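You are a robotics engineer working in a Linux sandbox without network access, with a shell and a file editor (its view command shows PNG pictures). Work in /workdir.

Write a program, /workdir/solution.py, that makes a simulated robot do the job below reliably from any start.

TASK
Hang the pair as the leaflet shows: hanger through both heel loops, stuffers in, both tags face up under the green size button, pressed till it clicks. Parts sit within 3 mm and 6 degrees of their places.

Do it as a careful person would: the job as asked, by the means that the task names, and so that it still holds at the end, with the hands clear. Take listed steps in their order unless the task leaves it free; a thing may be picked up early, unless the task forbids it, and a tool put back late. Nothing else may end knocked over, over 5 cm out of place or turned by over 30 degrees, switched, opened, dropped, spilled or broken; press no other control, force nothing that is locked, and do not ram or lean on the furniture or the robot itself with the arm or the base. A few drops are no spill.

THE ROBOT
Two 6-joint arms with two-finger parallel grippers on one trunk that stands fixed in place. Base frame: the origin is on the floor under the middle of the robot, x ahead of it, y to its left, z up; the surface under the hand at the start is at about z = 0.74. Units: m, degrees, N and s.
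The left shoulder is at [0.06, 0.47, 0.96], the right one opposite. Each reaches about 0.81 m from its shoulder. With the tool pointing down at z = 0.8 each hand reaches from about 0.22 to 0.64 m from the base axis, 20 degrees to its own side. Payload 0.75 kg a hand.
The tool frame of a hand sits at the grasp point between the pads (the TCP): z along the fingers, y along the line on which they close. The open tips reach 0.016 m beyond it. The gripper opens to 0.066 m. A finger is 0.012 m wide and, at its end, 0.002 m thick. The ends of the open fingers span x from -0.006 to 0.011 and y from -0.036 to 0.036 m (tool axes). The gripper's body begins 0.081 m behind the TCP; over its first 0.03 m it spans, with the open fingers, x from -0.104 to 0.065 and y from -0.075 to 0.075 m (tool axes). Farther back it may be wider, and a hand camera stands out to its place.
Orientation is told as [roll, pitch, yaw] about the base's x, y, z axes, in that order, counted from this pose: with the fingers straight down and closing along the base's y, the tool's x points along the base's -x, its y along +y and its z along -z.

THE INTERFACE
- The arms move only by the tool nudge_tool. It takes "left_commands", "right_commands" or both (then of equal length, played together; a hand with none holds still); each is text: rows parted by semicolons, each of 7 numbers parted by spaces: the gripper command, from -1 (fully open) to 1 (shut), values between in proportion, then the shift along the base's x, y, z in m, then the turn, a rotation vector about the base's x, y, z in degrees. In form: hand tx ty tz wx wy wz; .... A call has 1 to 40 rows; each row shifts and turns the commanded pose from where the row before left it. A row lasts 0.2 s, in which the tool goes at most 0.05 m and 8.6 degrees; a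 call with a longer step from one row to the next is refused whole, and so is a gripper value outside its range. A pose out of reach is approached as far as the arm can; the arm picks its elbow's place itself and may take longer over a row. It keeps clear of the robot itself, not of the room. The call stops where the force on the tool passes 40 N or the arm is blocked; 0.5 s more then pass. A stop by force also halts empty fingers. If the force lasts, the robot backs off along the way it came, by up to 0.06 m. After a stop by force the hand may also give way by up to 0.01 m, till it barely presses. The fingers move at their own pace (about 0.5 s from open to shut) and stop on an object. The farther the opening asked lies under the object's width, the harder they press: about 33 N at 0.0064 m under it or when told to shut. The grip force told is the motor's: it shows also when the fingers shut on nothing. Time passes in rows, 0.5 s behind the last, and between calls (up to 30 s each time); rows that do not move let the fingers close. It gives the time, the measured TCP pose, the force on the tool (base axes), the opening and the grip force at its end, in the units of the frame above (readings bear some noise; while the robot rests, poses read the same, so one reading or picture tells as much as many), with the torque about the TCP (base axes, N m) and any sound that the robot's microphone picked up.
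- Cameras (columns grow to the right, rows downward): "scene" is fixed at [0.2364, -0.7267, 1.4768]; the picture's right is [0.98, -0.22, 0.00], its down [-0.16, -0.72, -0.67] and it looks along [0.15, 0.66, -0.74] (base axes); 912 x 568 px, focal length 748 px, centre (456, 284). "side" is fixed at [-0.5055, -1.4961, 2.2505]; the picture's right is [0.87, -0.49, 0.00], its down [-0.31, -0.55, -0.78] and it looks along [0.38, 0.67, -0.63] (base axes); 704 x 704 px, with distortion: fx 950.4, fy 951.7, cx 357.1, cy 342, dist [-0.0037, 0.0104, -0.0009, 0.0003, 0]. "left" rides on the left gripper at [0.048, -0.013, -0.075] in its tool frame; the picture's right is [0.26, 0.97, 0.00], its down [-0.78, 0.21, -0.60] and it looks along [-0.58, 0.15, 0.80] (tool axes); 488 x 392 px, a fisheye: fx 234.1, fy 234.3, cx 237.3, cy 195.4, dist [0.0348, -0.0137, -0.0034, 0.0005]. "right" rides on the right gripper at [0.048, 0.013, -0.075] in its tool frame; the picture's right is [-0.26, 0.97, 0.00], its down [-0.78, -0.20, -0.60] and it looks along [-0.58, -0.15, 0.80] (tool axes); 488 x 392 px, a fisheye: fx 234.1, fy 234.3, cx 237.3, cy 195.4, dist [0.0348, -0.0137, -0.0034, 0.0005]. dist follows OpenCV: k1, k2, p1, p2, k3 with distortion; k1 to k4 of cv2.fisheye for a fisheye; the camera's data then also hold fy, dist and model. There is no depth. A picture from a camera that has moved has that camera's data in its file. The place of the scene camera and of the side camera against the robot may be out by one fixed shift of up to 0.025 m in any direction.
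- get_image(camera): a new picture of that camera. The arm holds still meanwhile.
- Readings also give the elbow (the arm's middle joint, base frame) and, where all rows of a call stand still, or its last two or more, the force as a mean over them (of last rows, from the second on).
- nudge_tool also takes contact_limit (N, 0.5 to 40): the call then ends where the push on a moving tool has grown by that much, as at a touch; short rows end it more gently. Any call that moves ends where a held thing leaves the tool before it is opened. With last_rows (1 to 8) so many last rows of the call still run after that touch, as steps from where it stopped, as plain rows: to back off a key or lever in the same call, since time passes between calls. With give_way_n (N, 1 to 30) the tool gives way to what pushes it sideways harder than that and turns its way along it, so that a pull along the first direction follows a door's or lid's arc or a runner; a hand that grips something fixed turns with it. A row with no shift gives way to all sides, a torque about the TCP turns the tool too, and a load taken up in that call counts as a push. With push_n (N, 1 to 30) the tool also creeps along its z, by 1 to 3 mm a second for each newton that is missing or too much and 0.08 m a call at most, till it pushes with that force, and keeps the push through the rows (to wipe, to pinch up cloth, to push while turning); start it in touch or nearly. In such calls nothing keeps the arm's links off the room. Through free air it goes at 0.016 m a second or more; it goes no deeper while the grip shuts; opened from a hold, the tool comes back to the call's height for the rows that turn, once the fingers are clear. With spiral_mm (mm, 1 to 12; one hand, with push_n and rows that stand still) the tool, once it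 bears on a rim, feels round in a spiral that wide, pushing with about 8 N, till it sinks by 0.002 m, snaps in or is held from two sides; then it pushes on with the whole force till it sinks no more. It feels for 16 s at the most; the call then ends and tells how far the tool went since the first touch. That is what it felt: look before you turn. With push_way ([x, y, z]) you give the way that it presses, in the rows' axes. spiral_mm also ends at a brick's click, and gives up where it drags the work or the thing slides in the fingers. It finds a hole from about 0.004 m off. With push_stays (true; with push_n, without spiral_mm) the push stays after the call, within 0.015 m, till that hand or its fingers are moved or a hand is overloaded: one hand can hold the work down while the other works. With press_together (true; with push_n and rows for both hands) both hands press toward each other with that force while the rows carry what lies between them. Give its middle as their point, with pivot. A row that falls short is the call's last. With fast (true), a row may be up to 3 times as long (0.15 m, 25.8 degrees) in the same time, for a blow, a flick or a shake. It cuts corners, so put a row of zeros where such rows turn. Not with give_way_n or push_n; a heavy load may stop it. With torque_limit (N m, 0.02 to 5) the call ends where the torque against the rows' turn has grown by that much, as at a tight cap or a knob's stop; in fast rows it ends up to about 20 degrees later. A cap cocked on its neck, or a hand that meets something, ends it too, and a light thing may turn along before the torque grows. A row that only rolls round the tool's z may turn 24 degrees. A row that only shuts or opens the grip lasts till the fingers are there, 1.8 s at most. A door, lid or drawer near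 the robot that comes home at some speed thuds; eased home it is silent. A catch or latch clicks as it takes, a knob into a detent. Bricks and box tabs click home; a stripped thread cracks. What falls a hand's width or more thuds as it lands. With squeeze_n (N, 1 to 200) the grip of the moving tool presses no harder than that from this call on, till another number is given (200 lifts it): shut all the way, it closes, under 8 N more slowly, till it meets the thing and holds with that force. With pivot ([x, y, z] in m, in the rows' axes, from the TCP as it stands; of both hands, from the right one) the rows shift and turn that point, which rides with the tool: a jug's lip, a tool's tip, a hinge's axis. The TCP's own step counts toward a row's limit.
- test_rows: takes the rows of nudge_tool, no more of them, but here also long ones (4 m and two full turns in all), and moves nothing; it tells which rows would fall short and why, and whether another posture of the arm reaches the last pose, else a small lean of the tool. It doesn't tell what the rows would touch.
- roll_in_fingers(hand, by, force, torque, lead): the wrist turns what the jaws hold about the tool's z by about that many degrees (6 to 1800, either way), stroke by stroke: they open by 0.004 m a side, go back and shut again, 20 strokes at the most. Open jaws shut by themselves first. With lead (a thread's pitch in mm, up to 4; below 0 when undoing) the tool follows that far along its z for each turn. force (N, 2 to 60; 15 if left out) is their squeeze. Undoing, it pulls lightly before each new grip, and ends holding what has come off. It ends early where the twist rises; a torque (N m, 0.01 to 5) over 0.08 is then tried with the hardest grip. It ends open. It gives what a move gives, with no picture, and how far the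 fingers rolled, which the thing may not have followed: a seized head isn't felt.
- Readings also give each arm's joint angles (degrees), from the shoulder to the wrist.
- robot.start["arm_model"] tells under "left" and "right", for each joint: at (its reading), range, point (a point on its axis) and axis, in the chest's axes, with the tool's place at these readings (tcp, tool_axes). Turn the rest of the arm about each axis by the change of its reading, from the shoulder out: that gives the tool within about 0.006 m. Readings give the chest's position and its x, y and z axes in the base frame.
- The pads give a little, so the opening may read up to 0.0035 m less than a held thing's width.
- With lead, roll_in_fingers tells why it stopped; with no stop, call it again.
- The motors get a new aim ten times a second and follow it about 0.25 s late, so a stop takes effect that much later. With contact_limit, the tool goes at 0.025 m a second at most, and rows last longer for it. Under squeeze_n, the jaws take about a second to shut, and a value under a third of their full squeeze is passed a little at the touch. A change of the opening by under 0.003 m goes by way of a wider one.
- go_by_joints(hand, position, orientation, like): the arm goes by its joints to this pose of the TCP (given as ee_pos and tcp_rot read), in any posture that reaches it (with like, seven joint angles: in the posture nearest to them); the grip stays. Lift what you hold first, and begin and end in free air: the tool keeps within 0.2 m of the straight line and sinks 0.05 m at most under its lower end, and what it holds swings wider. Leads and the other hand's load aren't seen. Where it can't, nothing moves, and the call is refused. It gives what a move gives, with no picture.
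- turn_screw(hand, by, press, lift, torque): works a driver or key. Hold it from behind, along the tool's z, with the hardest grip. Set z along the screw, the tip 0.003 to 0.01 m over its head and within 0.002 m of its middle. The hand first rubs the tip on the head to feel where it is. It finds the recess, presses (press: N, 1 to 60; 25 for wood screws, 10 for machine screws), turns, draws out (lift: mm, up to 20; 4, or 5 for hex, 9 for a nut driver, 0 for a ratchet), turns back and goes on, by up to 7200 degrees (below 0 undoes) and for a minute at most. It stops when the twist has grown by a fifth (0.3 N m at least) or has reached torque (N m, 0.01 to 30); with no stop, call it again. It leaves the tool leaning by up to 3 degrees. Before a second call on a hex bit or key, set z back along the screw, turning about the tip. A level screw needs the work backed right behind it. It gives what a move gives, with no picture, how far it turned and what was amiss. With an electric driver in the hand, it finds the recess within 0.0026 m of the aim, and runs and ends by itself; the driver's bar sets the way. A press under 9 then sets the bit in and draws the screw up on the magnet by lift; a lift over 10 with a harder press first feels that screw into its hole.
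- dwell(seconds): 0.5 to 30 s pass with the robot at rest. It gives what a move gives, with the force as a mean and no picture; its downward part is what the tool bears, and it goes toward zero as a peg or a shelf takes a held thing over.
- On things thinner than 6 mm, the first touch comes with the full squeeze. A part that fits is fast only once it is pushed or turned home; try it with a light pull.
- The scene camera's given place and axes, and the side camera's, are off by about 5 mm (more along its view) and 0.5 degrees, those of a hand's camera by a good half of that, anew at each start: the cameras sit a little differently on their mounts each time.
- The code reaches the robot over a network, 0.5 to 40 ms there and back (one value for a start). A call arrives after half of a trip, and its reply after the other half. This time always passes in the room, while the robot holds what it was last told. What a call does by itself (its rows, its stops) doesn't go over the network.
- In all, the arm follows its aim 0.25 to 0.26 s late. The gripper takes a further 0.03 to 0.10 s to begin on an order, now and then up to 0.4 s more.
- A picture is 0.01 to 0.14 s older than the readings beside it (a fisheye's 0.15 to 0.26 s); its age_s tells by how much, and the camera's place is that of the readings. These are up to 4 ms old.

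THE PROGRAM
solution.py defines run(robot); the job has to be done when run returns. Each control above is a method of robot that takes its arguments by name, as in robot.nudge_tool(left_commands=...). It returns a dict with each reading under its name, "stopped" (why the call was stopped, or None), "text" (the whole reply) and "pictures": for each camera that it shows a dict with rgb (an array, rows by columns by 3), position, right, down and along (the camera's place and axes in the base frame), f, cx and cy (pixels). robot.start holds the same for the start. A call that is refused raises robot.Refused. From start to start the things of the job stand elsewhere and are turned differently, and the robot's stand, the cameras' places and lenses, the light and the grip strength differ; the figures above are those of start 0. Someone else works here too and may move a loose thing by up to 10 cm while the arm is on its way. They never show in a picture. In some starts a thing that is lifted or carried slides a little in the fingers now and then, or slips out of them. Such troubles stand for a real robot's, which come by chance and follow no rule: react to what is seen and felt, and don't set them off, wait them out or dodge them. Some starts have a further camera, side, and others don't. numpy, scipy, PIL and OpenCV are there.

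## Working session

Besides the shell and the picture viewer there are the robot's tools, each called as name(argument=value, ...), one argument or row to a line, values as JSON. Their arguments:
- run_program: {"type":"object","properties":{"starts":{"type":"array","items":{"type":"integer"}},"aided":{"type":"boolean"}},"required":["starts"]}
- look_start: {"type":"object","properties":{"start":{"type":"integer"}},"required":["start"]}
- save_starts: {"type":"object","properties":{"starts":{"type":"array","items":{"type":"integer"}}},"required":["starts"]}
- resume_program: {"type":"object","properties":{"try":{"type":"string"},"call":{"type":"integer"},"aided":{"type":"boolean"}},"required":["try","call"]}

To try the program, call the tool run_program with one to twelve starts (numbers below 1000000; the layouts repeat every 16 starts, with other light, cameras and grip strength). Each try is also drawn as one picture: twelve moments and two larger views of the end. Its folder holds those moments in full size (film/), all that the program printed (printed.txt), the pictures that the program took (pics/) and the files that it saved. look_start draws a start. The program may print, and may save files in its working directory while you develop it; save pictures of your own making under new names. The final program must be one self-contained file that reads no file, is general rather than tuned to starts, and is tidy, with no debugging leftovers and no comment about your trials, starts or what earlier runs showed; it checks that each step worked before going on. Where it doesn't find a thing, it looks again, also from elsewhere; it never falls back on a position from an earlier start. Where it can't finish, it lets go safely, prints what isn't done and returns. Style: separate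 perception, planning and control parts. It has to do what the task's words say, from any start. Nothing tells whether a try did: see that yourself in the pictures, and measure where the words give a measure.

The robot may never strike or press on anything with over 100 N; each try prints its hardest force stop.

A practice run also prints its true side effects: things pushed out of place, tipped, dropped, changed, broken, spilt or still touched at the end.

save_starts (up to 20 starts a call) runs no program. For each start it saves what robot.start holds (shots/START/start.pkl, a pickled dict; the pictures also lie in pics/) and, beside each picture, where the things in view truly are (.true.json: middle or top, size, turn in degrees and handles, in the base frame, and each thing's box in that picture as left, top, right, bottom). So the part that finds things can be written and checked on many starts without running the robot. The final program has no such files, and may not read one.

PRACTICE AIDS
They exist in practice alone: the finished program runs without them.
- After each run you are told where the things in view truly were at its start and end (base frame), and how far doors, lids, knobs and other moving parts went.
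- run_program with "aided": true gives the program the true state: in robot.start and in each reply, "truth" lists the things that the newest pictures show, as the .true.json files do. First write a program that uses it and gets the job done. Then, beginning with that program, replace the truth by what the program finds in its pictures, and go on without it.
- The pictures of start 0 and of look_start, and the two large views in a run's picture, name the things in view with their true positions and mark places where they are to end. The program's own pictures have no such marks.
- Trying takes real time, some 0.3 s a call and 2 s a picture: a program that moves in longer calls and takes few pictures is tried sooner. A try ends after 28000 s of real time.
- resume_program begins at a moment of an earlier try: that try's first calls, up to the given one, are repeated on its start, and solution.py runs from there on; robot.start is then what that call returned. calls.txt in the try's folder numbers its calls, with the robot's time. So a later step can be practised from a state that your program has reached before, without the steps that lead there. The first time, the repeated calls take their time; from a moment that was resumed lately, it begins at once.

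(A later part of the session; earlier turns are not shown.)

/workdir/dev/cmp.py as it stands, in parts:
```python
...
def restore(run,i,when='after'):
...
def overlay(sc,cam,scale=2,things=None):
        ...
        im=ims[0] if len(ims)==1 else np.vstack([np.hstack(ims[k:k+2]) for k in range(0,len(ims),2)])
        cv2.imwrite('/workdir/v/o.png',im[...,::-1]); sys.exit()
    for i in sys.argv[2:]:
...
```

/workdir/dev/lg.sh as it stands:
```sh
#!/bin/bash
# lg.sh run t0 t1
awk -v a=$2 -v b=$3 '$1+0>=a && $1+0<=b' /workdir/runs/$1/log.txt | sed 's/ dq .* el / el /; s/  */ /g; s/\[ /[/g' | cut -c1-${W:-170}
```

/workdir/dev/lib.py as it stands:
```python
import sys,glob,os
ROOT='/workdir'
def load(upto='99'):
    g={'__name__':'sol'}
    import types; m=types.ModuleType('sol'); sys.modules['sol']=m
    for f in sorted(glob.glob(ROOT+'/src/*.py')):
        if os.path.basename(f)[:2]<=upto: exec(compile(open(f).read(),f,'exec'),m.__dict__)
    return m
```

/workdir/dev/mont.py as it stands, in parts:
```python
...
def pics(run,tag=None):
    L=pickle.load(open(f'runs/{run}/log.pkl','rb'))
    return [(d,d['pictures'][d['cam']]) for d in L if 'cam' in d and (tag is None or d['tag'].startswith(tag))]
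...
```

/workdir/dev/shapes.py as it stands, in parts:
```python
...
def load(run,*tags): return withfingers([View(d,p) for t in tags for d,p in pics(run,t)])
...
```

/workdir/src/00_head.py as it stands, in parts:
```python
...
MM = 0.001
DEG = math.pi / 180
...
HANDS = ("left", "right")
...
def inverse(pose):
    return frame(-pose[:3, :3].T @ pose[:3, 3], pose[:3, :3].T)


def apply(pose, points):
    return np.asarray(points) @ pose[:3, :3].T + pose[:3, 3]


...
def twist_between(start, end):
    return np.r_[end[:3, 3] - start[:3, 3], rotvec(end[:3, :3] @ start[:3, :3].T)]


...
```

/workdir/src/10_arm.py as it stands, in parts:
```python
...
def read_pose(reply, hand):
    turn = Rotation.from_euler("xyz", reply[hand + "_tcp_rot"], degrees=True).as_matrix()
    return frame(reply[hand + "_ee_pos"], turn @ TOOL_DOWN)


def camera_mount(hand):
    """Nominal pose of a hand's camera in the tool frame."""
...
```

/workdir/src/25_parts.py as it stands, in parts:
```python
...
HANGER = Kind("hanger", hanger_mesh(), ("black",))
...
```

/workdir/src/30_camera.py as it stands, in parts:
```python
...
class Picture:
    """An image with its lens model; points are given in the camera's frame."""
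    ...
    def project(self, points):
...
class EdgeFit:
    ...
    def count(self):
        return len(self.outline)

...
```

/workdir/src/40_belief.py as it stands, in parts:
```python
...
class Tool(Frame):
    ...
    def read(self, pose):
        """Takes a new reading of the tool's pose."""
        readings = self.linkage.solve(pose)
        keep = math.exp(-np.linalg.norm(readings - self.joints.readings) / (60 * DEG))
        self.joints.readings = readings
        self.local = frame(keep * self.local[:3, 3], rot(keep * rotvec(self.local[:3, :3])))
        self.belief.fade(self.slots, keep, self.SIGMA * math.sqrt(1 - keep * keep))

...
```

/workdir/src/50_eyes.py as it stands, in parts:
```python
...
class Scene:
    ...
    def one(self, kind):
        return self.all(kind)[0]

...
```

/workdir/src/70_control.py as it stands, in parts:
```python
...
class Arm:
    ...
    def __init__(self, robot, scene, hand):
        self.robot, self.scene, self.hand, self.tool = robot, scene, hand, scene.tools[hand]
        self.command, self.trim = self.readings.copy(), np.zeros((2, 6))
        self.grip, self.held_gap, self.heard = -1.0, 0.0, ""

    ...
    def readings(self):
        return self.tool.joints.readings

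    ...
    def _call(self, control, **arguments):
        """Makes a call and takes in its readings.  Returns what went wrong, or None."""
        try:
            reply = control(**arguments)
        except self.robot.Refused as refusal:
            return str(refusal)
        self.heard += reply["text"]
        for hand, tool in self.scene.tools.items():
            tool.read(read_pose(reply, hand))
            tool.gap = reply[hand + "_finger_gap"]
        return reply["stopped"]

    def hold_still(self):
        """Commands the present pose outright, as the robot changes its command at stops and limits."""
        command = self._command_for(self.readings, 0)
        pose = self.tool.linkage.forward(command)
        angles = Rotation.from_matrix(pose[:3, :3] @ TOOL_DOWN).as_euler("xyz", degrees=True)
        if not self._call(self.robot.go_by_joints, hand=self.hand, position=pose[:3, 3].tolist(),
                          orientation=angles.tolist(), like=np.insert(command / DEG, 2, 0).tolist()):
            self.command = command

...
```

```bash
cd /workdir; W=190 dev/lg.sh 018_start7 63 146 | grep -v "^ *[0-9.]* mv l n1 "
```

```text
 63.1 mv l n4 30.2mm err [-0. 0.6 -1. ] [0. 0. 0.3] el 70 F [-6.4, 8.3, -2.9]
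 63.1 pic 12 call 38 left 0.3s jig:0.58/260/4 rig:0.68/25/0 res:0.50/67/0 lef:0.63/110/0 stu:0.54/51/0 bar:0.49/45/0 kra:-0.24/5/0! *han:0.85/234/1
 63.1 PLACED hanger 0.8 mm 0.8 0.2 deg [0.12 -0.42 -0.07]
 63.1 pic 13 call 39 scene 0.3s res:0.42/210/1 rig:0.56/260/1 jig:0.70/207/1 lef:0.55/260/0 han:0.60/159/1 kra:0.60/148/0 bar:0.58/137/0 stu:-0.30/3/0! stu:0.50/43/0 red:0.50/27/0 yel:0.47/2
 63.1 CARRY kraft tag left final tip [-36. 0. -3.] lean 5c roll 0 cost 1.3 from [333. 363. 762.] -11 to [366. 46. 814.] -90 call 39
 73.6 mv l n35 333.3mm err [0.8 -0.3 -0.5] [0. 0.1 -0. ] el 142 F [0.9, 0.4, -2.2]
 73.6 pic 14 call 42 left 0.2s res:0.35/260/1 bar:0.65/218/2 *kra:0.69/260/1
 76.9 mv l n6 32.6mm err [0.7 -0.5 0.3] [-0.1 -0.1 0. ] el 143 F [0.8, -2.4, -4.3]
 76.9 pic 15 call 45 left 0.2s res:0.38/231/1 bar:0.64/199/0 *kra:0.70/260/0
 76.9 steered [1.38 -0.82 0.24] [-0.07 0.16 -0.16]
 78.9 mv l n3 12.4mm err [0.1 0.5 0.4] [-0.1 -0.1 0.2] el 144 F [-1.7, 1.0, 1.0]
 78.9 pic 16 call 47 left 0.1s res:0.68/227/0 bar:0.61/159/0 *kra:0.66/260/1
 78.9 steered [0.21 0.9 0.04] [-0.09 0.06 0.16]
 80.6 shut 4 gap 39.7 5.1
 80.6 pic 17 call 49 left 0.1s *kra:0.65/260/2 res:0.63/221/0 bar:0.60/187/0
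 80.6 in hand [0.6 -0.19 -0.16] [0.02 -0.2 0.46] gap 39.7
 82.5 mv l n3 25.0mm err [-0.4 0.5 0.3] [0. -0. -0.] el 143 F [1.4, -2.3, -1.8]
 82.5 pic 18 call 51 left 0.2s *kra:0.66/260/1 res:0.41/223/1 bar:0.68/227/0
 82.5 in hand [0.58 -0.07 -0.04] [-0.03 -0.08 0.62] gap 39.7
 90.4 mv l n28 306.5mm err [0.8 0.9 -0.1] [0.1 -0.2 0.1] el 82 F [-1.5, 2.8, -2.3]
 90.4 pic 19 call 54 left 0.2s *kra:0.64/260/0 han:0.67/124/2 jig:0.61/260/1 rig:0.54/41/1 lef:0.64/250/1 stu:0.45/28/0 stu:0.47/47/1 gre:0.29/25/1
 90.4 in hand [0.52 -0.02 0.09] [-0.01 -0.07 0.65] gap 39.7
 92.6 mv l n4 20.7mm err [-0.4 -1.2 -0.6] [-0.1 0. -0.1] el 83 F [7.9, -9.4, -0.2]
 93.8 pic 20 call 57 left 0.2s *kra:0.59/260/0 han:0.60/146/0 jig:0.63/260/2 rig:0.51/21/1 lef:0.64/239/1 stu:0.54/35/0 stu:0.34/49/0 gre:0.33/21/1
 93.8 in hand [0.54 -0. 0.06] [0.02 -0.09 0.64] gap 39.7
 95.2 pic 21 call 59 left 0.3s *kra:0.59/260/0 han:0.62/151/1 jig:0.62/260/3 rig:0.53/21/0 lef:0.66/243/0 stu:0.54/35/0 stu:0.34/49/0 gre:0.25/22/0!
 95.2 in hand [0.55 0.01 0.07] [0.04 -0.13 0.65] gap 39.7
 96.6 pic 22 call 61 left 0.2s *kra:0.59/260/0 han:0.58/155/0 jig:0.62/260/1 rig:0.60/19/1 lef:0.65/243/1 stu:0.58/35/0 stu:0.32/50/0 gre:0.31/22/1
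 96.6 in hand [0.55 0.02 0.07] [0.06 -0.12 0.66] gap 39.7
 98.0 pic 23 call 63 left 0.2s *kra:0.58/260/0 han:0.61/144/7 jig:0.64/260/9 rig:0.54/23/0 lef:0.66/240/1 stu:0.52/35/0 stu:0.35/50/0 gre:0.24/20/1!
 98.0 in hand [0.57 0.02 0.05] [0.07 -0.17 0.67] gap 39.7
 99.3 pic 24 call 65 left 0.2s *kra:0.60/260/0 han:0.62/141/1 jig:0.61/260/2 rig:0.55/20/0 lef:0.66/246/0 stu:0.56/33/0 stu:0.37/49/0 gre:0.25/22/0!
 99.3 in hand [0.61 0.02 -0.02] [0.09 -0.17 0.67] gap 39.7
 100.7 pic 25 call 67 left 0.2s *kra:0.58/260/0 han:0.58/150/6 jig:0.63/260/1 rig:0.55/19/1 lef:0.65/247/1 stu:0.53/35/0 stu:0.36/50/0 gre:0.31/22/0
 100.7 in hand [0.63 0.02 -0.07] [0.11 -0.14 0.65] gap 39.7
 100.7 steered [1.72 0.82 1.34] [0.29 0.02 -0.1 ]
 102.7 mv l n3 18.2mm err [-0.9 -0.5 2. ] [-0.2 -0.1 -0.2] el 84 F [-7.1, 7.6, -1.0]
 106.1 pic 26 call 72 left 0.2s *kra:0.63/260/3 han:0.63/181/3 jig:0.62/260/2 rig:-0.17/12/0! lef:0.65/231/2 stu:0.51/36/0 gre:-0.21/7/0! stu:0.26/50/0!
 106.1 in hand [-0.31 0.13 -0.41] [-1.04 -8.91 0.49] gap 39.8
 106.1 brought kraft tag 4.8 mm 0.0 9.2 deg [0.16 0.82 7.8 ] el 83
 108.1 mv l n3 14.3mm err [0.7 0.7 1.7] [0.1 0.1 0.3] el 73 F [-8.2, 10.9, -1.9]
 110.4 pic 27 call 76 left 0.1s *kra:0.62/260/2 han:0.59/159/6 jig:0.63/260/6 lef:0.65/252/5 stu:0.56/41/1 stu:0.41/51/2 gre:0.42/51/1
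 110.4 in hand [-0.48 0.15 -0.01] [-1.01 -8.69 0.38] gap 39.8
 115.2 pic 28 call 81 left 0.1s *kra:0.63/260/1 han:0.57/158/7 jig:0.61/260/4 lef:0.65/260/3 stu:0.57/40/1 stu:0.43/49/2 gre:0.43/54/1
 115.2 in hand [-0.58 0.16 0.16] [-0.97 -8.56 0.37] gap 39.8
 117.7 pic 29 call 84 left 0.1s *kra:0.62/260/0 han:0.58/157/10 jig:0.61/260/2 lef:0.66/252/3 stu:0.56/42/0 stu:0.42/49/1 gre:0.45/54/0
 117.7 in hand [-0.64 0.16 0.24] [-0.96 -8.53 0.36] gap 39.8
 120.2 pic 30 call 87 left 0.2s *kra:0.61/260/0 han:0.60/165/8 jig:0.61/260/2 lef:0.67/253/2 stu:0.56/42/0 stu:0.44/49/1 gre:0.48/57/0
 120.2 in hand [-0.7 0.16 0.32] [-0.88 -8.64 0.35] gap 39.8
 121.6 pic 31 call 89 left 0.1s *kra:0.59/260/0 han:0.60/163/6 jig:0.59/260/4 lef:0.65/260/1 stu:0.57/42/0 stu:0.43/51/0 gre:0.50/59/1
 121.6 in hand [-0.67 0.16 0.33] [-0.89 -8.53 0.35] gap 39.8
 122.9 pic 32 call 91 left 0.2s *kra:0.59/260/0 han:0.61/162/6 jig:0.62/260/2 lef:0.66/260/1 stu:0.58/42/0 stu:0.44/49/0 gre:0.51/59/0
 122.9 in hand [-0.71 0.15 0.37] [-0.83 -8.66 0.36] gap 39.8
 122.9 steered [2.45 0.8 0.52] [1.44 1.23 -0.07]
 122.9 BRINGFAIL the left hand does not get to its place
 124.1 shut 4 gap 39.8 5.1
 124.1 pic 33 call 93 left 0.3s *kra:0.61/260/0 han:0.60/162/7 jig:0.61/260/1 lef:0.66/255/2 stu:0.59/41/0 stu:0.42/50/0 gre:0.49/59/0
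 124.1 in hand [-0.74 0.15 0.37] [-0.76 -8.75 0.34] gap 39.8
 131.4 pic 34 call 100 left 0.2s *kra:0.62/260/0 han:0.61/151/2 jig:0.59/260/2 lef:0.66/256/2 stu:0.55/40/0 stu:0.42/51/0 gre:0.42/47/0
 131.4 in hand [-0.72 0.15 0.35] [-0.77 -8.69 0.33] gap 39.8
 133.9 pic 35 call 103 left 0.2s *kra:0.61/260/0 han:0.58/156/6 jig:0.61/260/0 lef:0.68/258/2 stu:0.57/40/0 stu:0.44/51/1 gre:0.45/51/0
 133.9 in hand [-0.71 0.16 0.35] [-0.79 -8.62 0.31] gap 39.8
 135.3 pic 36 call 105 left 0.3s *kra:0.63/260/0 han:0.58/160/3 jig:0.64/260/1 lef:0.66/258/1 stu:0.54/42/0 stu:0.45/51/0 gre:0.51/59/0
 135.3 in hand [-0.7 0.16 0.34] [-0.77 -8.62 0.32] gap 39.8
 137.9 pic 37 call 108 left 0.2s *kra:0.63/260/0 han:0.58/158/1 jig:0.60/260/1 lef:0.68/255/2 stu:0.58/43/0 stu:0.43/51/1 gre:0.50/56/0
 137.9 in hand [-0.71 0.16 0.35] [-0.78 -8.57 0.31] gap 39.8
 139.3 pic 38 call 110 left 0.2s *kra:0.64/260/0 han:0.59/165/5 jig:0.63/260/1 lef:0.68/254/0 stu:0.61/43/0 stu:0.43/51/0 gre:0.50/59/0
 139.3 in hand [-0.7 0.16 0.36] [-0.79 -8.56 0.32] gap 39.8
 139.3 steered [1.62 0.04 2.05] [0.92 0.69 -0.24]
 141.5 mv l n4 18.8mm err [-0.6 -0.2 -1.6] [0.1 0.2 0. ] el 75 F [8.1, -8.8, -1.3]
 142.6 pic 39 call 113 left 0.2s *kra:0.62/260/5 han:0.59/208/17 jig:0.63/260/9 lef:0.66/242/0 stu:0.56/44/1 stu:0.30/50/0 gre:0.46/48/1
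 142.6 in hand [-0.74 0.17 0.03] [-0.83 -9. 0.37] gap 39.7
 142.6 brought kraft tag 1.4 mm 0.2 0.6 deg [-0.28 0.97 0.99] el 75
 145.6 mv l n3 23.6mm err [0.5 -0. 1.2] [0. -0.1 0. ] el 73 F [-8.1, 9.8, -1.9]
 145.6 pic 40 call 116 left 0.2s han:0.60/247/3 jig:0.64/260/1 lef:0.67/260/0 stu:0.59/53/0 stu:0.45/49/0 gre:0.44/52/0 *kra:0.65/260/5
 145.6 PLACED kraft tag 1.0 mm 0.6 0.1 deg [-0.39 0.71 0.13]
 145.6 pic 41 call 117 scene 0.3s res:0.41/209/1 rig:0.56/260/1 jig:0.64/188/1 lef:0.56/260/0 han:0.50/127/0 bar:0.58/137/0 kra:0.57/109/0 stu:-0.24/5/0! stu:0.50/43/0 red:0.50/27/0 yel:0.50
 145.6 CARRY barcode tag left final tip [-36. 0. -3.] lean 5c roll 0 cost 5.3 from [321. 300. 762.] -11 to [367. 47. 815.] 90 call 117
```

```bash
cd /workdir; W=190 dev/lg.sh 018_start14 167 223 | grep -v "^ *[0-9.]* mv r n1 "; W=190 dev/lg.sh 018_start14 329 366; W=190 dev/lg.sh 018_start7 246 266
```

```text
 167.5 mv r n3 25.0mm err [0.3 -0.2 -0.8] [-0.1 -0.1 0.1] el 73 F [11.5, 13.7, 0.2]
 167.5 pic 41 call 135 right 0.2s han:0.72/260/4 jig:0.50/223/1 res:0.50/208/0 bar:0.56/75/1 gre:0.13/17/0! *kra:0.64/260/2
 167.5 PLACED kraft tag 0.5 mm 0.2 0.1 deg [-0.31 0.45 0.21]
 167.5 pic 42 call 136 scene 0.3s res:0.54/67/1 lef:0.55/260/0 rig:0.55/260/0 jig:0.65/250/0 han:0.66/191/1 stu:0.61/77/0 kra:0.47/134/1 bar:0.62/116/0 stu:0.69/64/0 gre:0.47/26/0
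 167.5 CARRY barcode tag right final tip [-36. 0. -3.] lean 5c roll 0 cost 1.7 from [372. -31. 762.] -5 to [409. -140. 815.] 91 call 136
 175.2 mv r n22 104.1mm err [0.1 -1.9 1.4] [-0.1 -0. -0. ] el 75 F [-1.1, -3.3, -1.6]
 175.2 pic 43 call 139 right 0.3s res:0.48/120/5 jig:0.57/166/4 han:0.61/48/1 kra:0.42/29/0 stu:0.50/78/1 stu:0.22/28/2! *bar:0.68/260/1
 177.9 mv r n6 32.2mm err [-1.2 -0.2 -3.1] [-0.1 0.2 -0.1] el 77 F [-2.6, -1.8, -2.6]
 179.0 pic 44 call 142 right 0.2s res:0.28/163/1 jig:0.53/130/1 han:0.35/49/0 kra:0.29/22/0 stu:0.29/82/1 stu:-0.07/14/0! *bar:0.66/260/1
 179.0 steered [0.46 -0.25 -0.97] [-0.12 0.13 -0.04]
 180.8 mv r n2 11.2mm err [-1.5 0.5 -0.1] [0. 0.1 -0.3] el 77 F [0.0, 0.7, -0.6]
 182.0 pic 45 call 145 right 0.2s res:0.47/152/2 jig:0.47/110/0 han:0.36/43/0 kra:0.38/16/0 stu:0.28/83/1 stu:-0.18/10/0! *bar:0.65/260/1
 182.0 steered [-0.37 1.07 0.43] [0.06 0.04 -0.11]
 183.7 shut 4 gap 39.4 5.0
 183.7 pic 46 call 147 right 0.2s *bar:0.63/260/13 res:0.43/148/1 jig:0.52/86/0 han:0.30/34/0 rig:-0.35/2/0! stu:0.27/83/0 stu:-0.08/19/0!!
 183.7 in hand [-1.01 -1.88 0.37] [0.41 -0.21 -0.85] gap 39.4
 185.7 mv r n3 25.0mm err [1.1 2.6 1.9] [0.4 -0.1 -0. ] el 76 F [1.7, 4.1, -1.8]
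 185.7 pic 47 call 149 right 0.2s *bar:0.67/260/3 res:0.08/171/1!! jig:0.56/118/2 han:0.58/34/0 rig:-0.16/13/0! kra:-0.27/4/0! stu:0.43/80/0 stu:0.04/30/1!
 185.7 in hand [-0.78 -2.09 0.06] [0.46 -0.14 -1. ] gap 39.4
 193.9 mv r n30 175.2mm err [-1.7 0.3 0.6] [-0.1 0.1 -0.1] el 92 F [-6.3, -4.7, -3.7]
 193.9 pic 48 call 152 right 0.1s *bar:0.69/226/1 han:0.64/166/1 jig:0.52/260/1 res:0.50/106/1 kra:-0.30/3/0!
 193.9 in hand [-0.59 -2.1 -0.25] [0.44 -0.05 -1.08] gap 39.4
 196.0 mv r n4 23.0mm err [0.7 -0. -1.2] [-0.2 0.1 0. ] el 94 F [13.8, 9.7, -0.9]
 199.5 pic 49 call 157 right 0.1s *bar:0.70/257/1 han:0.62/129/1 jig:0.52/260/2 res:0.50/99/0 kra:0.64/64/0
 199.5 in hand [-0.57 -2.14 -0.28] [0.48 0.02 -1.17] gap 39.4
 199.5 steered [0.29 0.74 0.96] [-0.19 -0.14 0.19]
 201.4 mv r n3 16.7mm err [0.6 1. 3.1] [0.2 -0.2 0.2] el 94 F [3.4, 4.0, 0.7]
 205.0 pic 50 call 162 right 0.2s *bar:0.66/253/6 han:0.56/147/4 jig:0.57/224/1 res:0.58/91/1 kra:0.61/77/0
 205.0 in hand [-2.4 -2.26 -0.62] [0.94 -12.14 -1.14] gap 39.4
 205.0 brought barcode tag 7.0 mm 0.5 12.4 deg [0.19 -1.06 11.17] el 94
 207.2 mv r n4 12.0mm err [0.8 0.3 -1. ] [0.2 0.1 -0. ] el 85 F [4.0, 4.2, -1.8]
 213.1 pic 51 call 169 right 0.2s *bar:0.64/260/0 han:0.58/134/1 jig:0.55/244/1 res:0.48/112/0 kra:0.63/91/0
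 213.1 in hand [-2.46 -2.3 -0.54] [0.98 -12.36 -1.13] gap 39.4
 215.6 pic 52 call 172 right 0.1s *bar:0.65/260/0 han:0.58/131/1 jig:0.55/235/2 res:0.47/110/0 kra:0.59/99/0
 215.6 in hand [-2.47 -2.32 -0.51] [1.06 -12.34 -1.12] gap 39.4
 216.9 pic 53 call 174 right 0.2s *bar:0.65/260/0 han:0.61/133/9 jig:0.55/236/2 res:0.49/112/0 kra:0.59/102/2
 216.9 in hand [-2.47 -2.33 -0.51] [1.09 -12.38 -1.11] gap 39.4
 216.9 steered [0.38 0.34 0.41] [-0.25 0.25 0.12]
 218.9 mv r n3 16.1mm err [0.6 1.3 1.9] [0.2 -0.1 0.1] el 85 F [-2.9, -2.4, -0.5]
 222.3 pic 54 call 179 right 0.1s *bar:0.61/260/7 han:0.61/151/2 jig:0.53/220/1 res:0.49/105/1 kra:0.61/104/0
 222.3 in hand [-6.17 -2.47 -1.75] [1.66 -25.35 -1.33] gap 39.4
 222.3 brought barcode tag 7.7 mm 0.4 13.3 deg [0.34 -1.31 12.12] el 85
 329.2 mv r n3 22.1mm err [-0.5 -1.1 -0.4] [-0.2 0. 0. ] el 89 F [-7.0, -8.6, -3.7]
 329.2 pic 78 call 265 right 0.3s han:0.65/260/3 jig:0.57/199/3 kra:0.48/118/0 rig:0.41/110/0 lef:0.44/138/2 stu:0.49/81/0 gre:-0.27/4/0! *bar:0.71/260/3
 329.2 PLACED barcode tag 0.8 mm 0.2 0.2 deg [0.51 0.47 0.48]
 329.2 pic 79 call 266 scene 0.3s res:0.68/51/1 lef:0.54/260/0 rig:0.54/260/1 jig:0.67/240/0 han:0.64/105/0 stu:0.65/77/0 bar:0.59/64/1 kra:0.54/37/0 gre:0.51/21/0
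 329.2 CARRY green button right final tip [0. 0. 6.] lean 5b roll 0 cost 5.8 from [483. -110. 740.] -0 to [409. -140. 816.] -59 call 266
 338.8 mv r n28 115.6mm err [-0.2 1.1 0.5] [0. -0.1 0.2] el 49 F [8.3, 6.8, -1.8]
 338.8 pic 80 call 269 right 0.3s han:0.59/260/3 jig:0.46/116/3 kra:0.51/192/0 bar:0.61/184/1 rig:0.50/98/1 *gre:0.29/73/0
 341.5 mv r n6 31.7mm err [-0.6 -0.2 -1.4] [-0.1 0.1 0.1] el 51 F [4.6, 4.0, -2.5]
 341.5 pic 81 call 271 right 0.2s han:0.46/260/3 jig:0.42/123/2 kra:0.20/88/1! bar:0.18/25/1! rig:0.37/36/0 *gre:0.37/76/0
 341.5 steered [0. -0. -1.76] [-0.23 0.25 0.67]
 343.5 mv r n3 16.0mm err [0. 0.3 1. ] [0. -0.1 -0. ] el 52 F [17.6, 14.1, -2.2]
 343.5 pic 82 call 273 right 0.2s han:0.42/185/3 jig:0.38/110/2 rig:0.28/27/0 *gre:0.50/47/1
 343.5 steered [-0.05 0.63 1.49] [-0.03 0.19 0.31]
 345.1 shut 25 gap 18.2 22.5
 345.1 pic 83 call 275 right 0.1s *gre:0.46/32/13 han:0.40/188/7 jig:0.38/116/1 kra:-0.23/6/0! rig:0.30/48/3
 345.1 in hand [-0.06 -1.43 0.32] [-0.29 -1.04 -0.55] gap 18.2
 347.0 mv r n3 25.0mm err [1. 0.2 0.3] [0. -0.2 0.1] el 51 F [13.9, 10.8, -1.3]
 347.0 pic 84 call 277 right 0.2s *gre:0.28/85/3 han:0.53/260/1 jig:0.44/123/1 kra:0.31/172/0 bar:0.38/77/1 rig:0.44/86/0 lef:-0.24/5/0!
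 347.0 in hand [-0.1 -1.69 0.15] [-0.26 -0.57 -0.22] gap 18.2
 353.6 mv r n21 119.7mm err [0.4 -0.1 -1. ] [-0.2 -0. 0.1] el 84 F [-0.4, -1.4, -4.0]
 353.6 pic 85 call 280 right 0.2s *gre:0.29/87/1 han:0.66/245/7 res:0.19/34/9! jig:0.54/218/1 rig:0.50/247/0 kra:0.62/193/0 bar:0.67/117/1 lef:0.57/121/1 stu:0.56/50/0
 353.6 in hand [-0.03 -1.77 0.08] [-0.16 -0.82 -0.42] gap 18.2
 355.9 mv r n4 21.4mm err [-0.3 1.2 0.4] [-0.1 -0. 0.2] el 86 F [6.5, 6.0, -0.6]
 357.0 mv r n1 1.0mm err [0.3 -0.2 0.3] [-0.1 -0.1 -0.2] el 86 F [0.3, 0.8, -3.1]
 357.0 pic 86 call 283 right 0.2s *gre:0.33/87/2 han:0.64/253/1 jig:0.57/224/2 res:-0.02/30/0!! rig:0.53/210/0 kra:0.65/212/0 bar:0.71/136/1 lef:0.14/127/1!! stu:0.47/37/1
 357.0 in hand [-0.06 -1.9 0.15] [0.02 -0.49 -0.14] gap 18.2
 357.0 steered [0.22 0.79 0.15] [-0.14 0.18 -0.39]
 359.0 TEXT None ['heard: snap']
 359.0 mv r n3 15.2mm err [-0.7 -0.3 2.5] [0.1 -0.2 -0.2] el 87 F [-1.9, -2.2, -1.4]
 360.1 mv r n1 2.4mm err [-0.1 0.5 1.9] [0.1 -0.1 -0.2] el 87 F [3.9, 4.7, 0.6]
 361.3 mv r n1 1.9mm err [0. 0.6 1.3] [0.3 -0.1 -0.2] el 87 F [5.8, 4.9, 2.3]
 362.4 mv r n1 1.4mm err [-0. 0.6 1.3] [0.1 -0.1 -0.2] el 87 F [2.4, 0.3, 1.5]
 362.4 pic 87 call 288 right 0.3s *gre:0.33/87/2 han:0.66/249/7 jig:0.58/218/1 res:-0.02/22/0! kra:0.64/234/3 rig:0.47/205/0 bar:0.64/147/1 lef:0.03/117/0!! stu:0.52/34/3
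 362.4 in hand [-0.12 -2. 0.23] [0.31 -0.3 0.1 ] gap 18.2
 362.4 brought green button 1.5 mm 0.0 0.4 deg [-0.41 0.28 1.47] el 87
 363.7 push 5 [0.03 -0.53 0.08] [-0.01 -0.07 0.01] [0.9, -0.2, 9.6]
 364.6 push 10 [0. -0.01 -0. ] [0. 0.01 -0.1 ] [-3.2, -3.9, 12.2]
 365.6 push 15 [-0.1 -0.11 -0.2 ] [-0. -0. -0.] [2.7, 2.0, 15.6]
 246.2 mv l n3 27.1mm err [-0.7 1.4 -2. ] [0.2 0.2 0.2] el 52 F [-5.0, 7.9, -3.5]
 246.2 pic 72 call 194 left 0.2s han:0.61/173/6 jig:0.56/260/12 rig:0.58/251/2 res:0.53/87/1 kra:0.71/156/2 stu:0.50/95/3 *bar:0.66/230/6
 246.2 PLACED barcode tag 0.7 mm 0.5 0.1 deg [-0.52 -0.55 0.28]
 246.2 pic 73 call 195 scene 0.3s res:0.46/227/1 rig:0.59/260/1 jig:0.68/186/0 lef:0.55/260/0 han:0.49/134/0 kra:0.56/100/0 bar:0.69/104/0 stu:-0.23/6/0! stu:0.48/43/0 red:0.49/27/0 yel:0.48
 246.2 CARRY green button left final tip [0. 0. 6.] lean 5b roll 0 cost 0.5 from [319. 147. 740.] 0 to [367. 45. 816.] -0 call 195
 259.9 mv l n28 152.2mm err [-1.3 -1.6 -1.7] [-0.1 0.3 -0. ] el 110 F [4.5, -6.4, -4.4]
 259.9 pic 74 call 198 left 0.3s jig:-0.01/172/1!! res:-0.01/68/2!! *gre:-0.06/74/1!!
 259.9 pic 75 call 199 scene 0.3s res:0.49/225/0 rig:0.57/260/0 jig:0.62/139/0 lef:0.55/260/0 han:0.48/120/0 kra:0.53/89/0 bar:0.70/105/0 stu:0.40/36/0 stu:0.48/43/0 red:0.52/27/0 yel:0.50/2
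 262.7 mv l n5 30.4mm err [-1.2 0.5 -0.7] [0.2 0.3 -0.2] el 110 F [1.1, -2.5, -0.9]
 262.7 pic 76 call 201 left 0.1s jig:-0.02/140/1!! res:-0.06/71/1!! *gre:-0.06/93/1!!
 262.7 pic 77 call 202 scene 0.2s res:0.45/224/1 rig:0.58/260/0 jig:0.60/123/0 lef:0.55/260/0 han:0.50/134/0 kra:0.47/74/0 bar:0.70/105/0 stu:0.42/36/0 stu:0.48/43/0 red:0.49/27/0 yel:0.50/2
 262.7 steered [-0.32 -1.28 -0.42] [-0.01 0.16 -0.29]
 264.9 mv l n3 17.4mm err [-0.1 0.1 -0.5] [-0. -0. -0.] el 111 F [-3.8, 3.6, -0.9]
 264.9 pic 78 call 204 left 0.2s jig:-0.01/132/2!! res:0.02/36/1!! *gre:-0.05/100/4!!
 264.9 pic 79 call 205 scene 0.2s res:0.45/224/0 rig:0.57/260/1 jig:0.59/112/0 lef:0.55/260/0 han:0.49/134/0 kra:0.48/76/0 bar:0.71/106/0 stu:0.42/36/0 stu:0.47/43/0 red:0.51/27/0 yel:0.51/2
 264.9 pic 80 call 206 side 0.2s res:0.61/71/0 lef:0.57/260/0 rig:0.60/260/0 jig:0.59/48/0 han:0.48/86/1 stu:0.48/51/0 bar:0.71/46/0 kra:0.48/30/0 yel:0.29/15/0 red:0.35/17/0
 264.9 discover green button ['scene', 'side', 'left'] False [319. 146. 740.] 0 tilt 0
 264.9 steered [0.62 -1.86 -0.47] [-0.15 -0.01 -0.11]
 264.9 SETBACK green button : the green button has moved
```

```bash
cd /workdir; awk '$1+0>=92 && $1+0<=101' runs/018_start7/log.txt | grep mv | sed 's/  */ /g; s/\[ /[/g' | cut -c1-230; cd dev; cat > u5.py <<'E'
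from cmp import *
run=sys.argv[1]
for i in map(int,sys.argv[2:]):
    sc,d,pic=restore(run,i,'before'); cam=d['camera']; tool=sc.tools[cam]; p0=tool.pose; q0=tool.joints.readings.copy()
    rel0=inverse(sc.one(HANGER).pose)@tool.pose
    tool.read(pic.told_pose@inverse(tool.told_mount)); e=twist_between(p0,tool.pose); rel1=inverse(sc.one(HANGER).pose)@tool.pose
    s2,_,_=restore(run,i); rel2=inverse(s2.one(HANGER).pose)@s2.tools[cam].pose; e2=twist_between(rel1,rel2)
    print(i,'age',d['data'].get('age_s'),'read change',e[:3]/MM,e[3:]/DEG,'dq',(tool.joints.readings-q0)/DEG,'pic change',e2[:3]/MM,e2[3:]/DEG)
E
python u5.py 018_start7 19 20 21 22 23 24 25 26 27 28 29 30 31 32;python u5.py 018_start14 48 49 50 51 52 53
```

```text
 92.6 mv l n4 20.7mm err [-0.4 -1.2 -0.6] [-0.1 0. -0.1] dq [-0.1 1.63 1.45 -0.21 -3.31 0.01] qe [-0.07 0.14 -0.12 -0.14 -0.08 0.14] trim [0.06 0.03 -0.12 0.07] el 83 F [7.9, -9.4, -0.2]
 93.8 mv l n1 1.4mm err [-0.7 -0.2 0.2] [0. -0.1 -0.2] dq [0.25 0. 0. -0.32 0.23 0.29] qe [-0.1 -0.06 0.06 0.08 -0.01 0.05] trim [0.06 0.03 -0.12 0.07] el 83 F [-2.9, 3.0, -2.2]
 95.2 mv l n1 1.3mm err [-0.7 0.1 0.2] [-0. -0. -0.3] dq [-0.1 0. 0. -0.1 0.18 -0.29] qe [-0.04 -0.13 0.2 -0.02 -0.11 0.25] trim [0.06 0.03 -0.12 0.07] el 83 F [3.3, -4.0, 0.1]
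 96.6 mv l n1 1.3mm err [-0.6 0.4 0.3] [0. 0.1 0.1] dq [-0.15 0. 0. -0.01 0.02 -0.44] qe [-0.01 -0.12 0.16 -0.04 0.01 -0.06] trim [0.06 0.03 -0.12 0.07] el 83 F [-6.4, 6.4, -3.4]
 98.0 mv l n1 1.5mm err [0.1 -0.2 0.9] [-0.3 -0. 0.1] dq [-0.21 0. 0. 0.13 0.01 -0.19] qe [0.05 -0.17 0.13 -0.18 -0.18 0.04] trim [0.06 0.03 -0.12 0.07] el 83 F [5.0, -7.0, -0.2]
 99.3 mv l n1 1.7mm err [1. 0.5 1. ] [-0. -0.1 0. ] dq [-0.4 0. 0. 0.6 0.06 -0.69] qe [0.1 -0.1 -0.02 0.07 0.02 0.04] trim [0.06 0.03 -0.12 0.07] el 82 F [1.5, -1.4, -0.5]
 100.7 mv l n1 3.3mm err [-0.2 0.8 1. ] [0. -0. -0.1] dq [-0.18 0.18 0. -0.43 0.13 0.13] qe [0.02 -0.22 0.18 0.05 0.06 0.13] trim [0.09 0.03 -0.02 0.07] el 82 F [-3.4, 3.5, -2.0]
19 age 0.248 read change [ 2.13  0.52 -0.04] [ 0.04 -0.06 -0.05] dq [ 0.21  0.17 -0.3   0.07  0.14  0.22] pic change [-2.72 -0.04 -0.18] [ 0.03  0.2  -0.13]
20 age 0.231 read change [ 1.8   0.37 -0.03] [-0.02 -0.08 -0.05] dq [ 0.17  0.12 -0.2   0.05  0.03  0.2 ] pic change [ 0.13  0.05 -0.04] [-0.02 -0.16  0.03]
21 age 0.228 read change [1.8  0.43 0.01] [ 0.04 -0.11  0.04] dq [ 0.15  0.11 -0.21  0.12  0.06  0.05] pic change [-0.13  0.18 -0.12] [ 0.01 -0.03 -0.03]
22 age 0.228 read change [1.68 0.57 0.04] [ 0.08 -0.01 -0.01] dq [ 0.17  0.14 -0.27  0.07  0.2   0.14] pic change [ 0.09 -0.18 -0.13] [-0.04 -0.04  0.03]
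23 age 0.251 read change [ 1.76  0.24 -0.06] [ 0.   -0.05 -0.02] dq [ 0.16  0.15 -0.26  0.04  0.09  0.15] pic change [-0.5   0.61 -0.23] [ 0.12  0.08 -0.05]
24 age 0.228 read change [2.   0.59 0.23] [ 0.02 -0.07  0.05] dq [ 0.2   0.1  -0.24  0.07  0.11  0.11] pic change [-0.21  0.12 -0.12] [ 0.04 -0.   -0.01]
25 age 0.225 read change [ 1.48  0.56 -0.22] [ 0.02 -0.09  0.02] dq [ 0.14  0.09 -0.11  0.09 -0.01  0.09] pic change [ 0.34 -0.5   0.4 ] [-0.05 -0.07  0.04]
26 age 0.251 read change [ 1.84  0.26 -0.09] [ 0.05 -0.02 -0.04] dq [ 0.17  0.19 -0.34  0.05  0.19  0.17] pic change [-0.35  0.03 -0.14] [-0.07 -0.03  0.15]
27 age 0.252 read change [1.99 0.49 0.27] [ 0.05 -0.12 -0.03] dq [ 0.16  0.12 -0.28  0.15  0.13  0.13] pic change [-0.72 -0.31 -0.25] [0.07 0.09 0.23]
28 age 0.236 read change [1.62 0.43 0.33] [ 0.03 -0.11 -0.02] dq [ 0.13  0.07 -0.21  0.12  0.09  0.11] pic change [-0.12  0.41  0.05] [0.18 0.03 0.08]
29 age 0.228 read change [2.05 0.46 0.12] [ 0.05 -0.1   0.03] dq [ 0.17  0.15 -0.31  0.13  0.13  0.09] pic change [ 0.15 -0.35  0.09] [-0.07  0.03  0.07]
30 age 0.234 read change [2.13 0.33 0.12] [ 0.02 -0.13 -0.01] dq [ 0.16  0.16 -0.32  0.14  0.1   0.12] pic change [ 0.04  0.02 -0.01] [-0.    0.02  0.07]
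31 age 0.237 read change [ 1.81  0.43 -0.14] [ 0.04 -0.08 -0.05] dq [ 0.15  0.15 -0.25  0.11  0.08  0.16] pic change [-0.25  0.09  0.01] [0.08 0.06 0.05]
32 age 0.243 read change [ 1.78  0.52 -0.13] [ 0.02 -0.04 -0.04] dq [ 0.17  0.15 -0.24  0.06  0.09  0.2 ] pic change [-0.06 -0.1   0.02] [0.01 0.01 0.06]
48 age 0.25 read change [0.59 0.23 0.25] [ 0.09 -0.08  0.03] dq [-0.04  0.01 -0.07  0.04 -0.06 -0.09] pic change [-0.7  -0.82  1.23] [-0.04  0.1   0.02]
49 age 0.244 read change [ 0.49  0.36 -0.08] [0.02 0.   0.01] dq [-0.01  0.1  -0.16  0.02  0.05 -0.03] pic change [-0.28 -0.27  0.35] [-0.   -0.05 -0.01]
50 age 0.231 read change [0.37 0.2  0.11] [ 0.07 -0.11 -0.  ] dq [-0.   -0.01  0.   -0.01 -0.11 -0.  ] pic change [ 0.21 -0.19 -0.07] [0.1  0.01 0.31]
51 age 0.233 read change [ 0.71 -0.22  0.47] [ 0.06 -0.05  0.08] dq [-0.08 -0.03 -0.05 -0.   -0.01 -0.16] pic change [-0.53  1.03  0.35] [ 0.02 -0.09 -0.14]
52 age 0.231 read change [0.67 0.06 0.06] [ 0.08 -0.11  0.06] dq [-0.04 -0.   -0.02 -0.04 -0.12 -0.08] pic change [ 0.16 -0.23  0.22] [-0.12 -0.07 -0.07]
53 age 0.245 read change [0.47 0.26 0.25] [ 0.01 -0.08  0.05] dq [ 0.01  0.02 -0.1  -0.05  0.01 -0.02] pic change [-0.53 -0.43 -0.42] [-0.09  0.04  0.05]
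```

```bash
cd /workdir; sed -n 1,60p dev/exlib.py | grep -n -i "image\|pic" ; cat dev/mont.py; ls runs/005_start0 | head; python - <<'E'
import pickle,glob
for f in sorted(glob.glob('/workdir/runs/005_start0/*.pkl'))[:2]:
    d=pickle.load(open(f,'rb')); print(f,type(d), list(d.keys()) if isinstance(d,dict) else (len(d), [list(x.keys()) if isinstance(x,dict) else type(x) for x in d[:3]]))
E
tail -3 runs/018_start7/calls.txt | cut -c1-200
```

```text
1:import numpy as np, pickle, os, time, math, cv2
import sys,pickle,cv2,numpy as np
def pics(run,tag=None):
    L=pickle.load(open(f'runs/{run}/log.pkl','rb'))
    return [(d,d['pictures'][d['cam']]) for d in L if 'cam' in d and (tag is None or d['tag'].startswith(tag))]
def montage(ims,cols,name,scale=1.0,labels=None,bgr=False):
    ims=[cv2.resize(i,None,fx=scale,fy=scale,interpolation=cv2.INTER_CUBIC) if scale!=1 else i.copy() for i in ims]
    H=max(i.shape[0] for i in ims); W=max(i.shape[1] for i in ims); rows=-(-len(ims)//cols)
    M=np.zeros((rows*H,cols*W,3),np.uint8)
    for k,i in enumerate(ims):
        if i.ndim==2: i=np.dstack([i]*3)
        M[k//cols*H:k//cols*H+i.shape[0],k%cols*W:k%cols*W+i.shape[1]]=i
        cv2.putText(M,str(labels[k] if labels else k),(k%cols*W+3,k//cols*H+16),0,0.5,(255,255,0),1,cv2.LINE_AA)
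    cv2.imwrite(name,M if bgr else M[...,::-1])
if __name__=='__main__':
    P=pics(sys.argv[1],sys.argv[2]); montage([p['rgb'] for d,p in P],int(sys.argv[3]),'v/m.png',float(sys.argv[4]) if len(sys.argv)>4 else 1)
calls.txt
film
film.png
log.pkl
pics
printed.txt
solution.py
/workdir/runs/005_start0/log.pkl <class 'list'> (62, [['stopped', 'text', 'clock', 'left_ee_pos', 'left_tcp_rot', 'left_contact_force', 'left_moment', 'left_finger_gap', 'left_gripper_force', 'left_joint angles', 'left_elbow', 'right_ee_pos', 'right_tcp_rot', 'right_contact_force', 'right_moment', 'right_finger_gap', 'right_gripper_force', 'right_joint angles', 'right_elbow', 'chest position', 'chest axes', 'pictures', 'arm_model', 'tag', 'cmd'], ['stopped', 'text', 'clock', 'left_ee_pos', 'left_tcp_rot', 'left_contact_force', 'left_moment', 'left_finger_gap', 'left_gripper_force', 'left_joint angles', 'left_elbow', 'right_ee_pos', 'right_tcp_rot', 'right_contact_force', 'right_moment', 'right_finger_gap', 'right_gripper_force', 'right_joint angles', 'right_elbow', "right joints allow a turn about the tool's z of", 'chest position', 'chest axes', 'pictures', 'tag', 'cmd', 'hand'], ['stopped', 'text', 'clock', 'left_ee_pos', 'left_tcp_rot', 'left_contact_force', 'left_moment', 'left_finger_gap', 'left_gripper_force', 'left_joint angles', 'left_elbow', 'right_ee_pos', 'right_tcp_rot', 'right_contact_force', 'right_moment', 'right_finger_gap', 'right_gripper_force', 'right_joint angles', 'right_elbow', "left joints allow a turn about the tool's z of", 'chest position', 'chest axes', 'pictures', 'tag', 'cmd', 'hand']])
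360 505.0 s go_by_joints
361 505.1 s get_image
362 505.5 s get_image
```

```bash
cd /workdir/dev; cat > u6.py <<'E'
from tl import *
L=pickle.load(open('/workdir/runs/005_start0/log.pkl','rb'))
k=0
for i,d in enumerate(L):
    if 'cam' in d:
        if k==0: print([x for x in d.keys()], d['text'][:300]); k=1
        h=d['cam']
        if h in HANDS:
            j=max(j for j in range(i) if h+'_ee_pos' in L[j]); R=read_pose(L[j],h); P=Picture(d['pictures'][h]).told_pose
            M=inverse(R)@P; print(h,np.round(R[:3,3]/MM),'mount',M[:3,3]/MM, 'in base',(P[:3,3]-(R@camera_mount(h))[:3,3])/MM)
s=L[0]
for h in HANDS: print('start',h,(inverse(read_pose(s,h))@Picture(s['pictures'][h]).told_pose)[:3,3]/MM)
E
python u6.py | head -30
```

```text
['stopped', 'text', 'clock', 'left_ee_pos', 'left_tcp_rot', 'left_contact_force', 'left_moment', 'left_finger_gap', 'left_gripper_force', 'left_joint angles', 'left_elbow', 'right_ee_pos', 'right_tcp_rot', 'right_contact_force', 'right_moment', 'right_finger_gap', 'right_gripper_force', 'right_joint angles', 'right_elbow', "left joints allow a turn about the tool's z of", 'chest position', 'chest axes', 'pictures', 'taken', 'tag', 'cmd', 'cam'] taken
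left [321. 309. 823.] mount [ 48.65 -12.11 -74.15] in base [-0.6   0.7  -0.67]
left [296. 312. 830.] mount [ 48.81 -12.33 -74.53] in base [-0.55  0.5  -0.59]
left [294. 318. 830.] mount [ 49.51 -12.59 -74.69] in base [-0.38  1.29 -0.76]
left [300. 320. 830.] mount [ 48.47 -13.47 -74.58] in base [-0.44  0.89 -0.6 ]
left [304. 309. 829.] mount [ 48.07 -13.63 -74.29] in base [-0.14  1.2  -0.59]
left [300. 311. 829.] mount [ 47.75 -12.24 -74.31] in base [-0.16  0.53 -0.55]
left [302. 330. 819.] mount [ 49.   -13.28 -74.75] in base [-0.72  0.71 -0.81]
left [311. 312. 818.] mount [ 47.95 -13.51 -74.21] in base [-0.41  1.05 -0.61]
left [300. 286. 829.] mount [ 47.79 -12.38 -73.71] in base [-0.06  0.98 -0.87]
left [279. 206. 835.] mount [ 47.39 -12.07 -74.65] in base [-0.48  0.41 -0.54]
left [290. 189. 822.] mount [ 48.65 -11.89 -74.55] in base [-0.47  0.63 -0.61]
left [294. 188. 820.] mount [ 49.03 -13.19 -74.82] in base [-0.57  1.01 -0.48]
left [301. 182. 820.] mount [ 47.99 -13.41 -74.34] in base [-0.13  0.94 -0.61]
left [331. 181. 822.] mount [ 47.97 -13.13 -74.25] in base [-0.46  0.68 -0.53]
left [292. 225. 826.] mount [ 48.74 -13.09 -75.12] in base [-0.43  0.71 -0.46]
left [197. 330. 831.] mount [ 48.06 -13.54 -74.25] in base [ 0.26  1.01 -0.74]
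left [396. 224. 813.] mount [ 47.58 -13.04 -74.33] in base [ 0.09  0.64 -0.71]
left [412. 221. 818.] mount [ 48.99 -11.79 -74.94] in base [-0.75  0.88 -0.41]
left [320. -46. 880.] mount [ 48.03 -11.83 -74.51] in base [-0.48  0.45 -0.51]
left [315. -51. 873.] mount [ 48.82 -13.1  -74.69] in base [-0.82  0.59 -0.33]
left [291. -47. 872.] mount [ 49.19 -12.69 -74.74] in base [-0.72  0.62 -0.79]
left [319. -55. 871.] mount [ 48.67 -13.86 -74.67] in base [-0.51  1.35 -0.56]
left [306. -16. 876.] mount [ 49.14 -13.09 -74.79] in base [-0.58  0.74 -0.9 ]
right [319. -49. 869.] mount [ 48.19  12.17 -75.68] in base [ 0.34 -0.19  0.67]
right [306. -78. 868.] mount [ 47.94  12.57 -75.54] in base [-0.   -0.06  0.55]
right [291. -88. 861.] mount [ 47.34  12.82 -75.12] in base [0.18 0.56 0.46]
right [289. -72. 864.] mount [ 47.47  12.82 -75.38] in base [0.35 0.33 0.54]
right [313. -81. 862.] mount [ 48.11  12.49 -75.35] in base [ 0.22 -0.15  0.26]
right [320. -69. 861.] mount [ 48.14  13.01 -75.66] in base [ 0.57 -0.44  0.45]
```

```bash
cd /workdir; grep -n "get_image" -A4 dev/exlib.py | head -20; cd dev; python - <<'E'
from tl import *
L=pickle.load(open('/workdir/runs/005_start0/log.pkl','rb'))
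for i,d in enumerate(L[:30]):
    if 'cam' in d: print(d['clock'],L[i-1]['clock'],d['left_ee_pos'],L[i-1]['left_ee_pos'],d['left_finger_gap'],L[i-1]['left_finger_gap'])
E
grep -n "told_mount" ../src/* debug.py cmp.py t5.py
```

```text
105:        r=s.r.get_image(camera=cam); 
106-        d=dict(s.last); d.update(r); s.rec(tag,d,cam=cam); return r
107-    def view(s,h,target,dist,dirv,off=(0,-0.2),zmin=0.77,ok=None):
108-        """pose with camera at target - dist*dirv"""
109-        c,Rc=CAM[h]; v=Rc@np.array([off[0],off[1],1.]); v/=np.linalg.norm(v)
6.4 6.4 [0.3214, 0.3093, 0.8233] [0.3214, 0.3093, 0.8233] 0.0661 0.0661
8.9 8.9 [0.2965, 0.3125, 0.83] [0.2965, 0.3125, 0.83] 0.0661 0.0661
12.1 12.1 [0.2943, 0.3185, 0.8296] [0.2943, 0.3185, 0.8296] 0.0661 0.0661
15.2 15.2 [0.3, 0.3196, 0.8296] [0.3, 0.3196, 0.8296] 0.0661 0.0661
18.1 18.1 [0.3039, 0.3091, 0.8288] [0.3039, 0.3091, 0.8288] 0.0661 0.0661
26.3 26.3 [0.3005, 0.3113, 0.8293] [0.3005, 0.3113, 0.8293] 0.0661 0.0661
33.1 33.1 [0.3024, 0.3299, 0.8187] [0.3024, 0.3299, 0.8187] 0.0661 0.0661
37.2 37.2 [0.3107, 0.312, 0.8183] [0.3107, 0.312, 0.8183] 0.0661 0.0661
46.7 46.7 [0.2998, 0.2858, 0.8294] [0.2998, 0.2858, 0.8294] 0.0661 0.0661
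49.9 49.9 [0.2786, 0.206, 0.8353] [0.2786, 0.206, 0.8353] 0.0661 0.0661
54.2 54.2 [0.2899, 0.1894, 0.8217] [0.2899, 0.1894, 0.8217] 0.0661 0.0661
58.3 58.3 [0.2945, 0.1885, 0.8202] [0.2945, 0.1885, 0.8202] 0.0661 0.0661
62.5 62.5 [0.3008, 0.1818, 0.8203] [0.3008, 0.1818, 0.8203] 0.0661 0.0661
64.6 64.6 [0.3306, 0.1811, 0.8225] [0.3306, 0.1811, 0.8225] 0.0661 0.0661
../src/40_belief.py:130:        self.told_mount = inverse(read_pose(reply, hand)) @ Picture(reply["pictures"][hand]).told_pose
../src/50_eyes.py:112:            tool.read(picture.told_pose @ inverse(tool.told_mount))
debug.py:31:        **{k: getattr(f, k) for k in ('readings', 'offsets', 'gap', 'found', 'leftness', 'finger_fits', 'told_mount') if hasattr(f, k)}, kind=f.kind.name if hasattr(f, 'kind') else None) for f in fr],
```

```bash
cd /workdir; python - <<'E'
def sub(f,a,b,n=1):
    s=open(f).read(); assert s.count(a)>=1,(f,a); open(f,'w').write(s.replace(a,b) if n==0 else s.replace(a,b,n))
sub('src/40_belief.py','''        self.told_mount = inverse(read_pose(reply, hand)) @ Picture(reply["pictures"][hand]).told_pose
''','')
sub('src/50_eyes.py','''            tool.read(picture.told_pose @ inverse(tool.told_mount))
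''','')
f='src/70_control.py'
sub(f,'''like=np.insert(command / DEG, 2, 0).tolist()):''','''like=self.posture):''')
sub(f,'''        self.heard += reply["text"]
''','''        self.heard += reply["text"]
        self.posture = list(reply[self.hand + "_joint angles"])
''')
sub(f,'''        self.grip, self.held_gap''','''        self.posture = list(robot.start[hand + "_joint angles"])
        self.grip, self.held_gap''')
E
cd dev; cat > crop.py <<'E'
from cmp import *
# crop.py run kindname x y z(mm, in that thing's frame) halfwidth pics...
run,name=sys.argv[1:3]; p=np.array(list(map(float,sys.argv[3:6])))*MM; hw=int(sys.argv[6]); ims=[]
for a in sys.argv[7:]:
    raw=a.endswith('r'); sc,d,pic=restore(run,int(a.rstrip('r'))); cam=d['camera']; t=[t for t in sc.things if t.name.startswith(name)][0]
    c=pic.project(apply(inverse(sc.cameras[cam].pose)@t.pose,p)[None])[0]; s=int(240/hw)
    im=cv2.resize(pic.rgb,None,fx=s,fy=s,interpolation=cv2.INTER_CUBIC) if raw else overlay(sc,cam,s)
    im=cv2.getRectSubPix(im,(480,480),tuple(map(float,(c+.5)*s))); im=np.uint8(255*(im/255.)**.7); cv2.putText(im,a,(5,25),0,.9,(255,255,255),2); ims.append(im)
while len(ims)%4: ims.append(0*ims[0])
cv2.imwrite('/workdir/v/o.png',np.vstack([np.hstack(ims[k:k+4]) for k in range(0,len(ims),4)])[...,::-1])
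E
python crop.py 018_start14 hanger -28.1 0 12 40 41r 41 49r 50r 54r 54 78r 78
```

```text
(no output)
```

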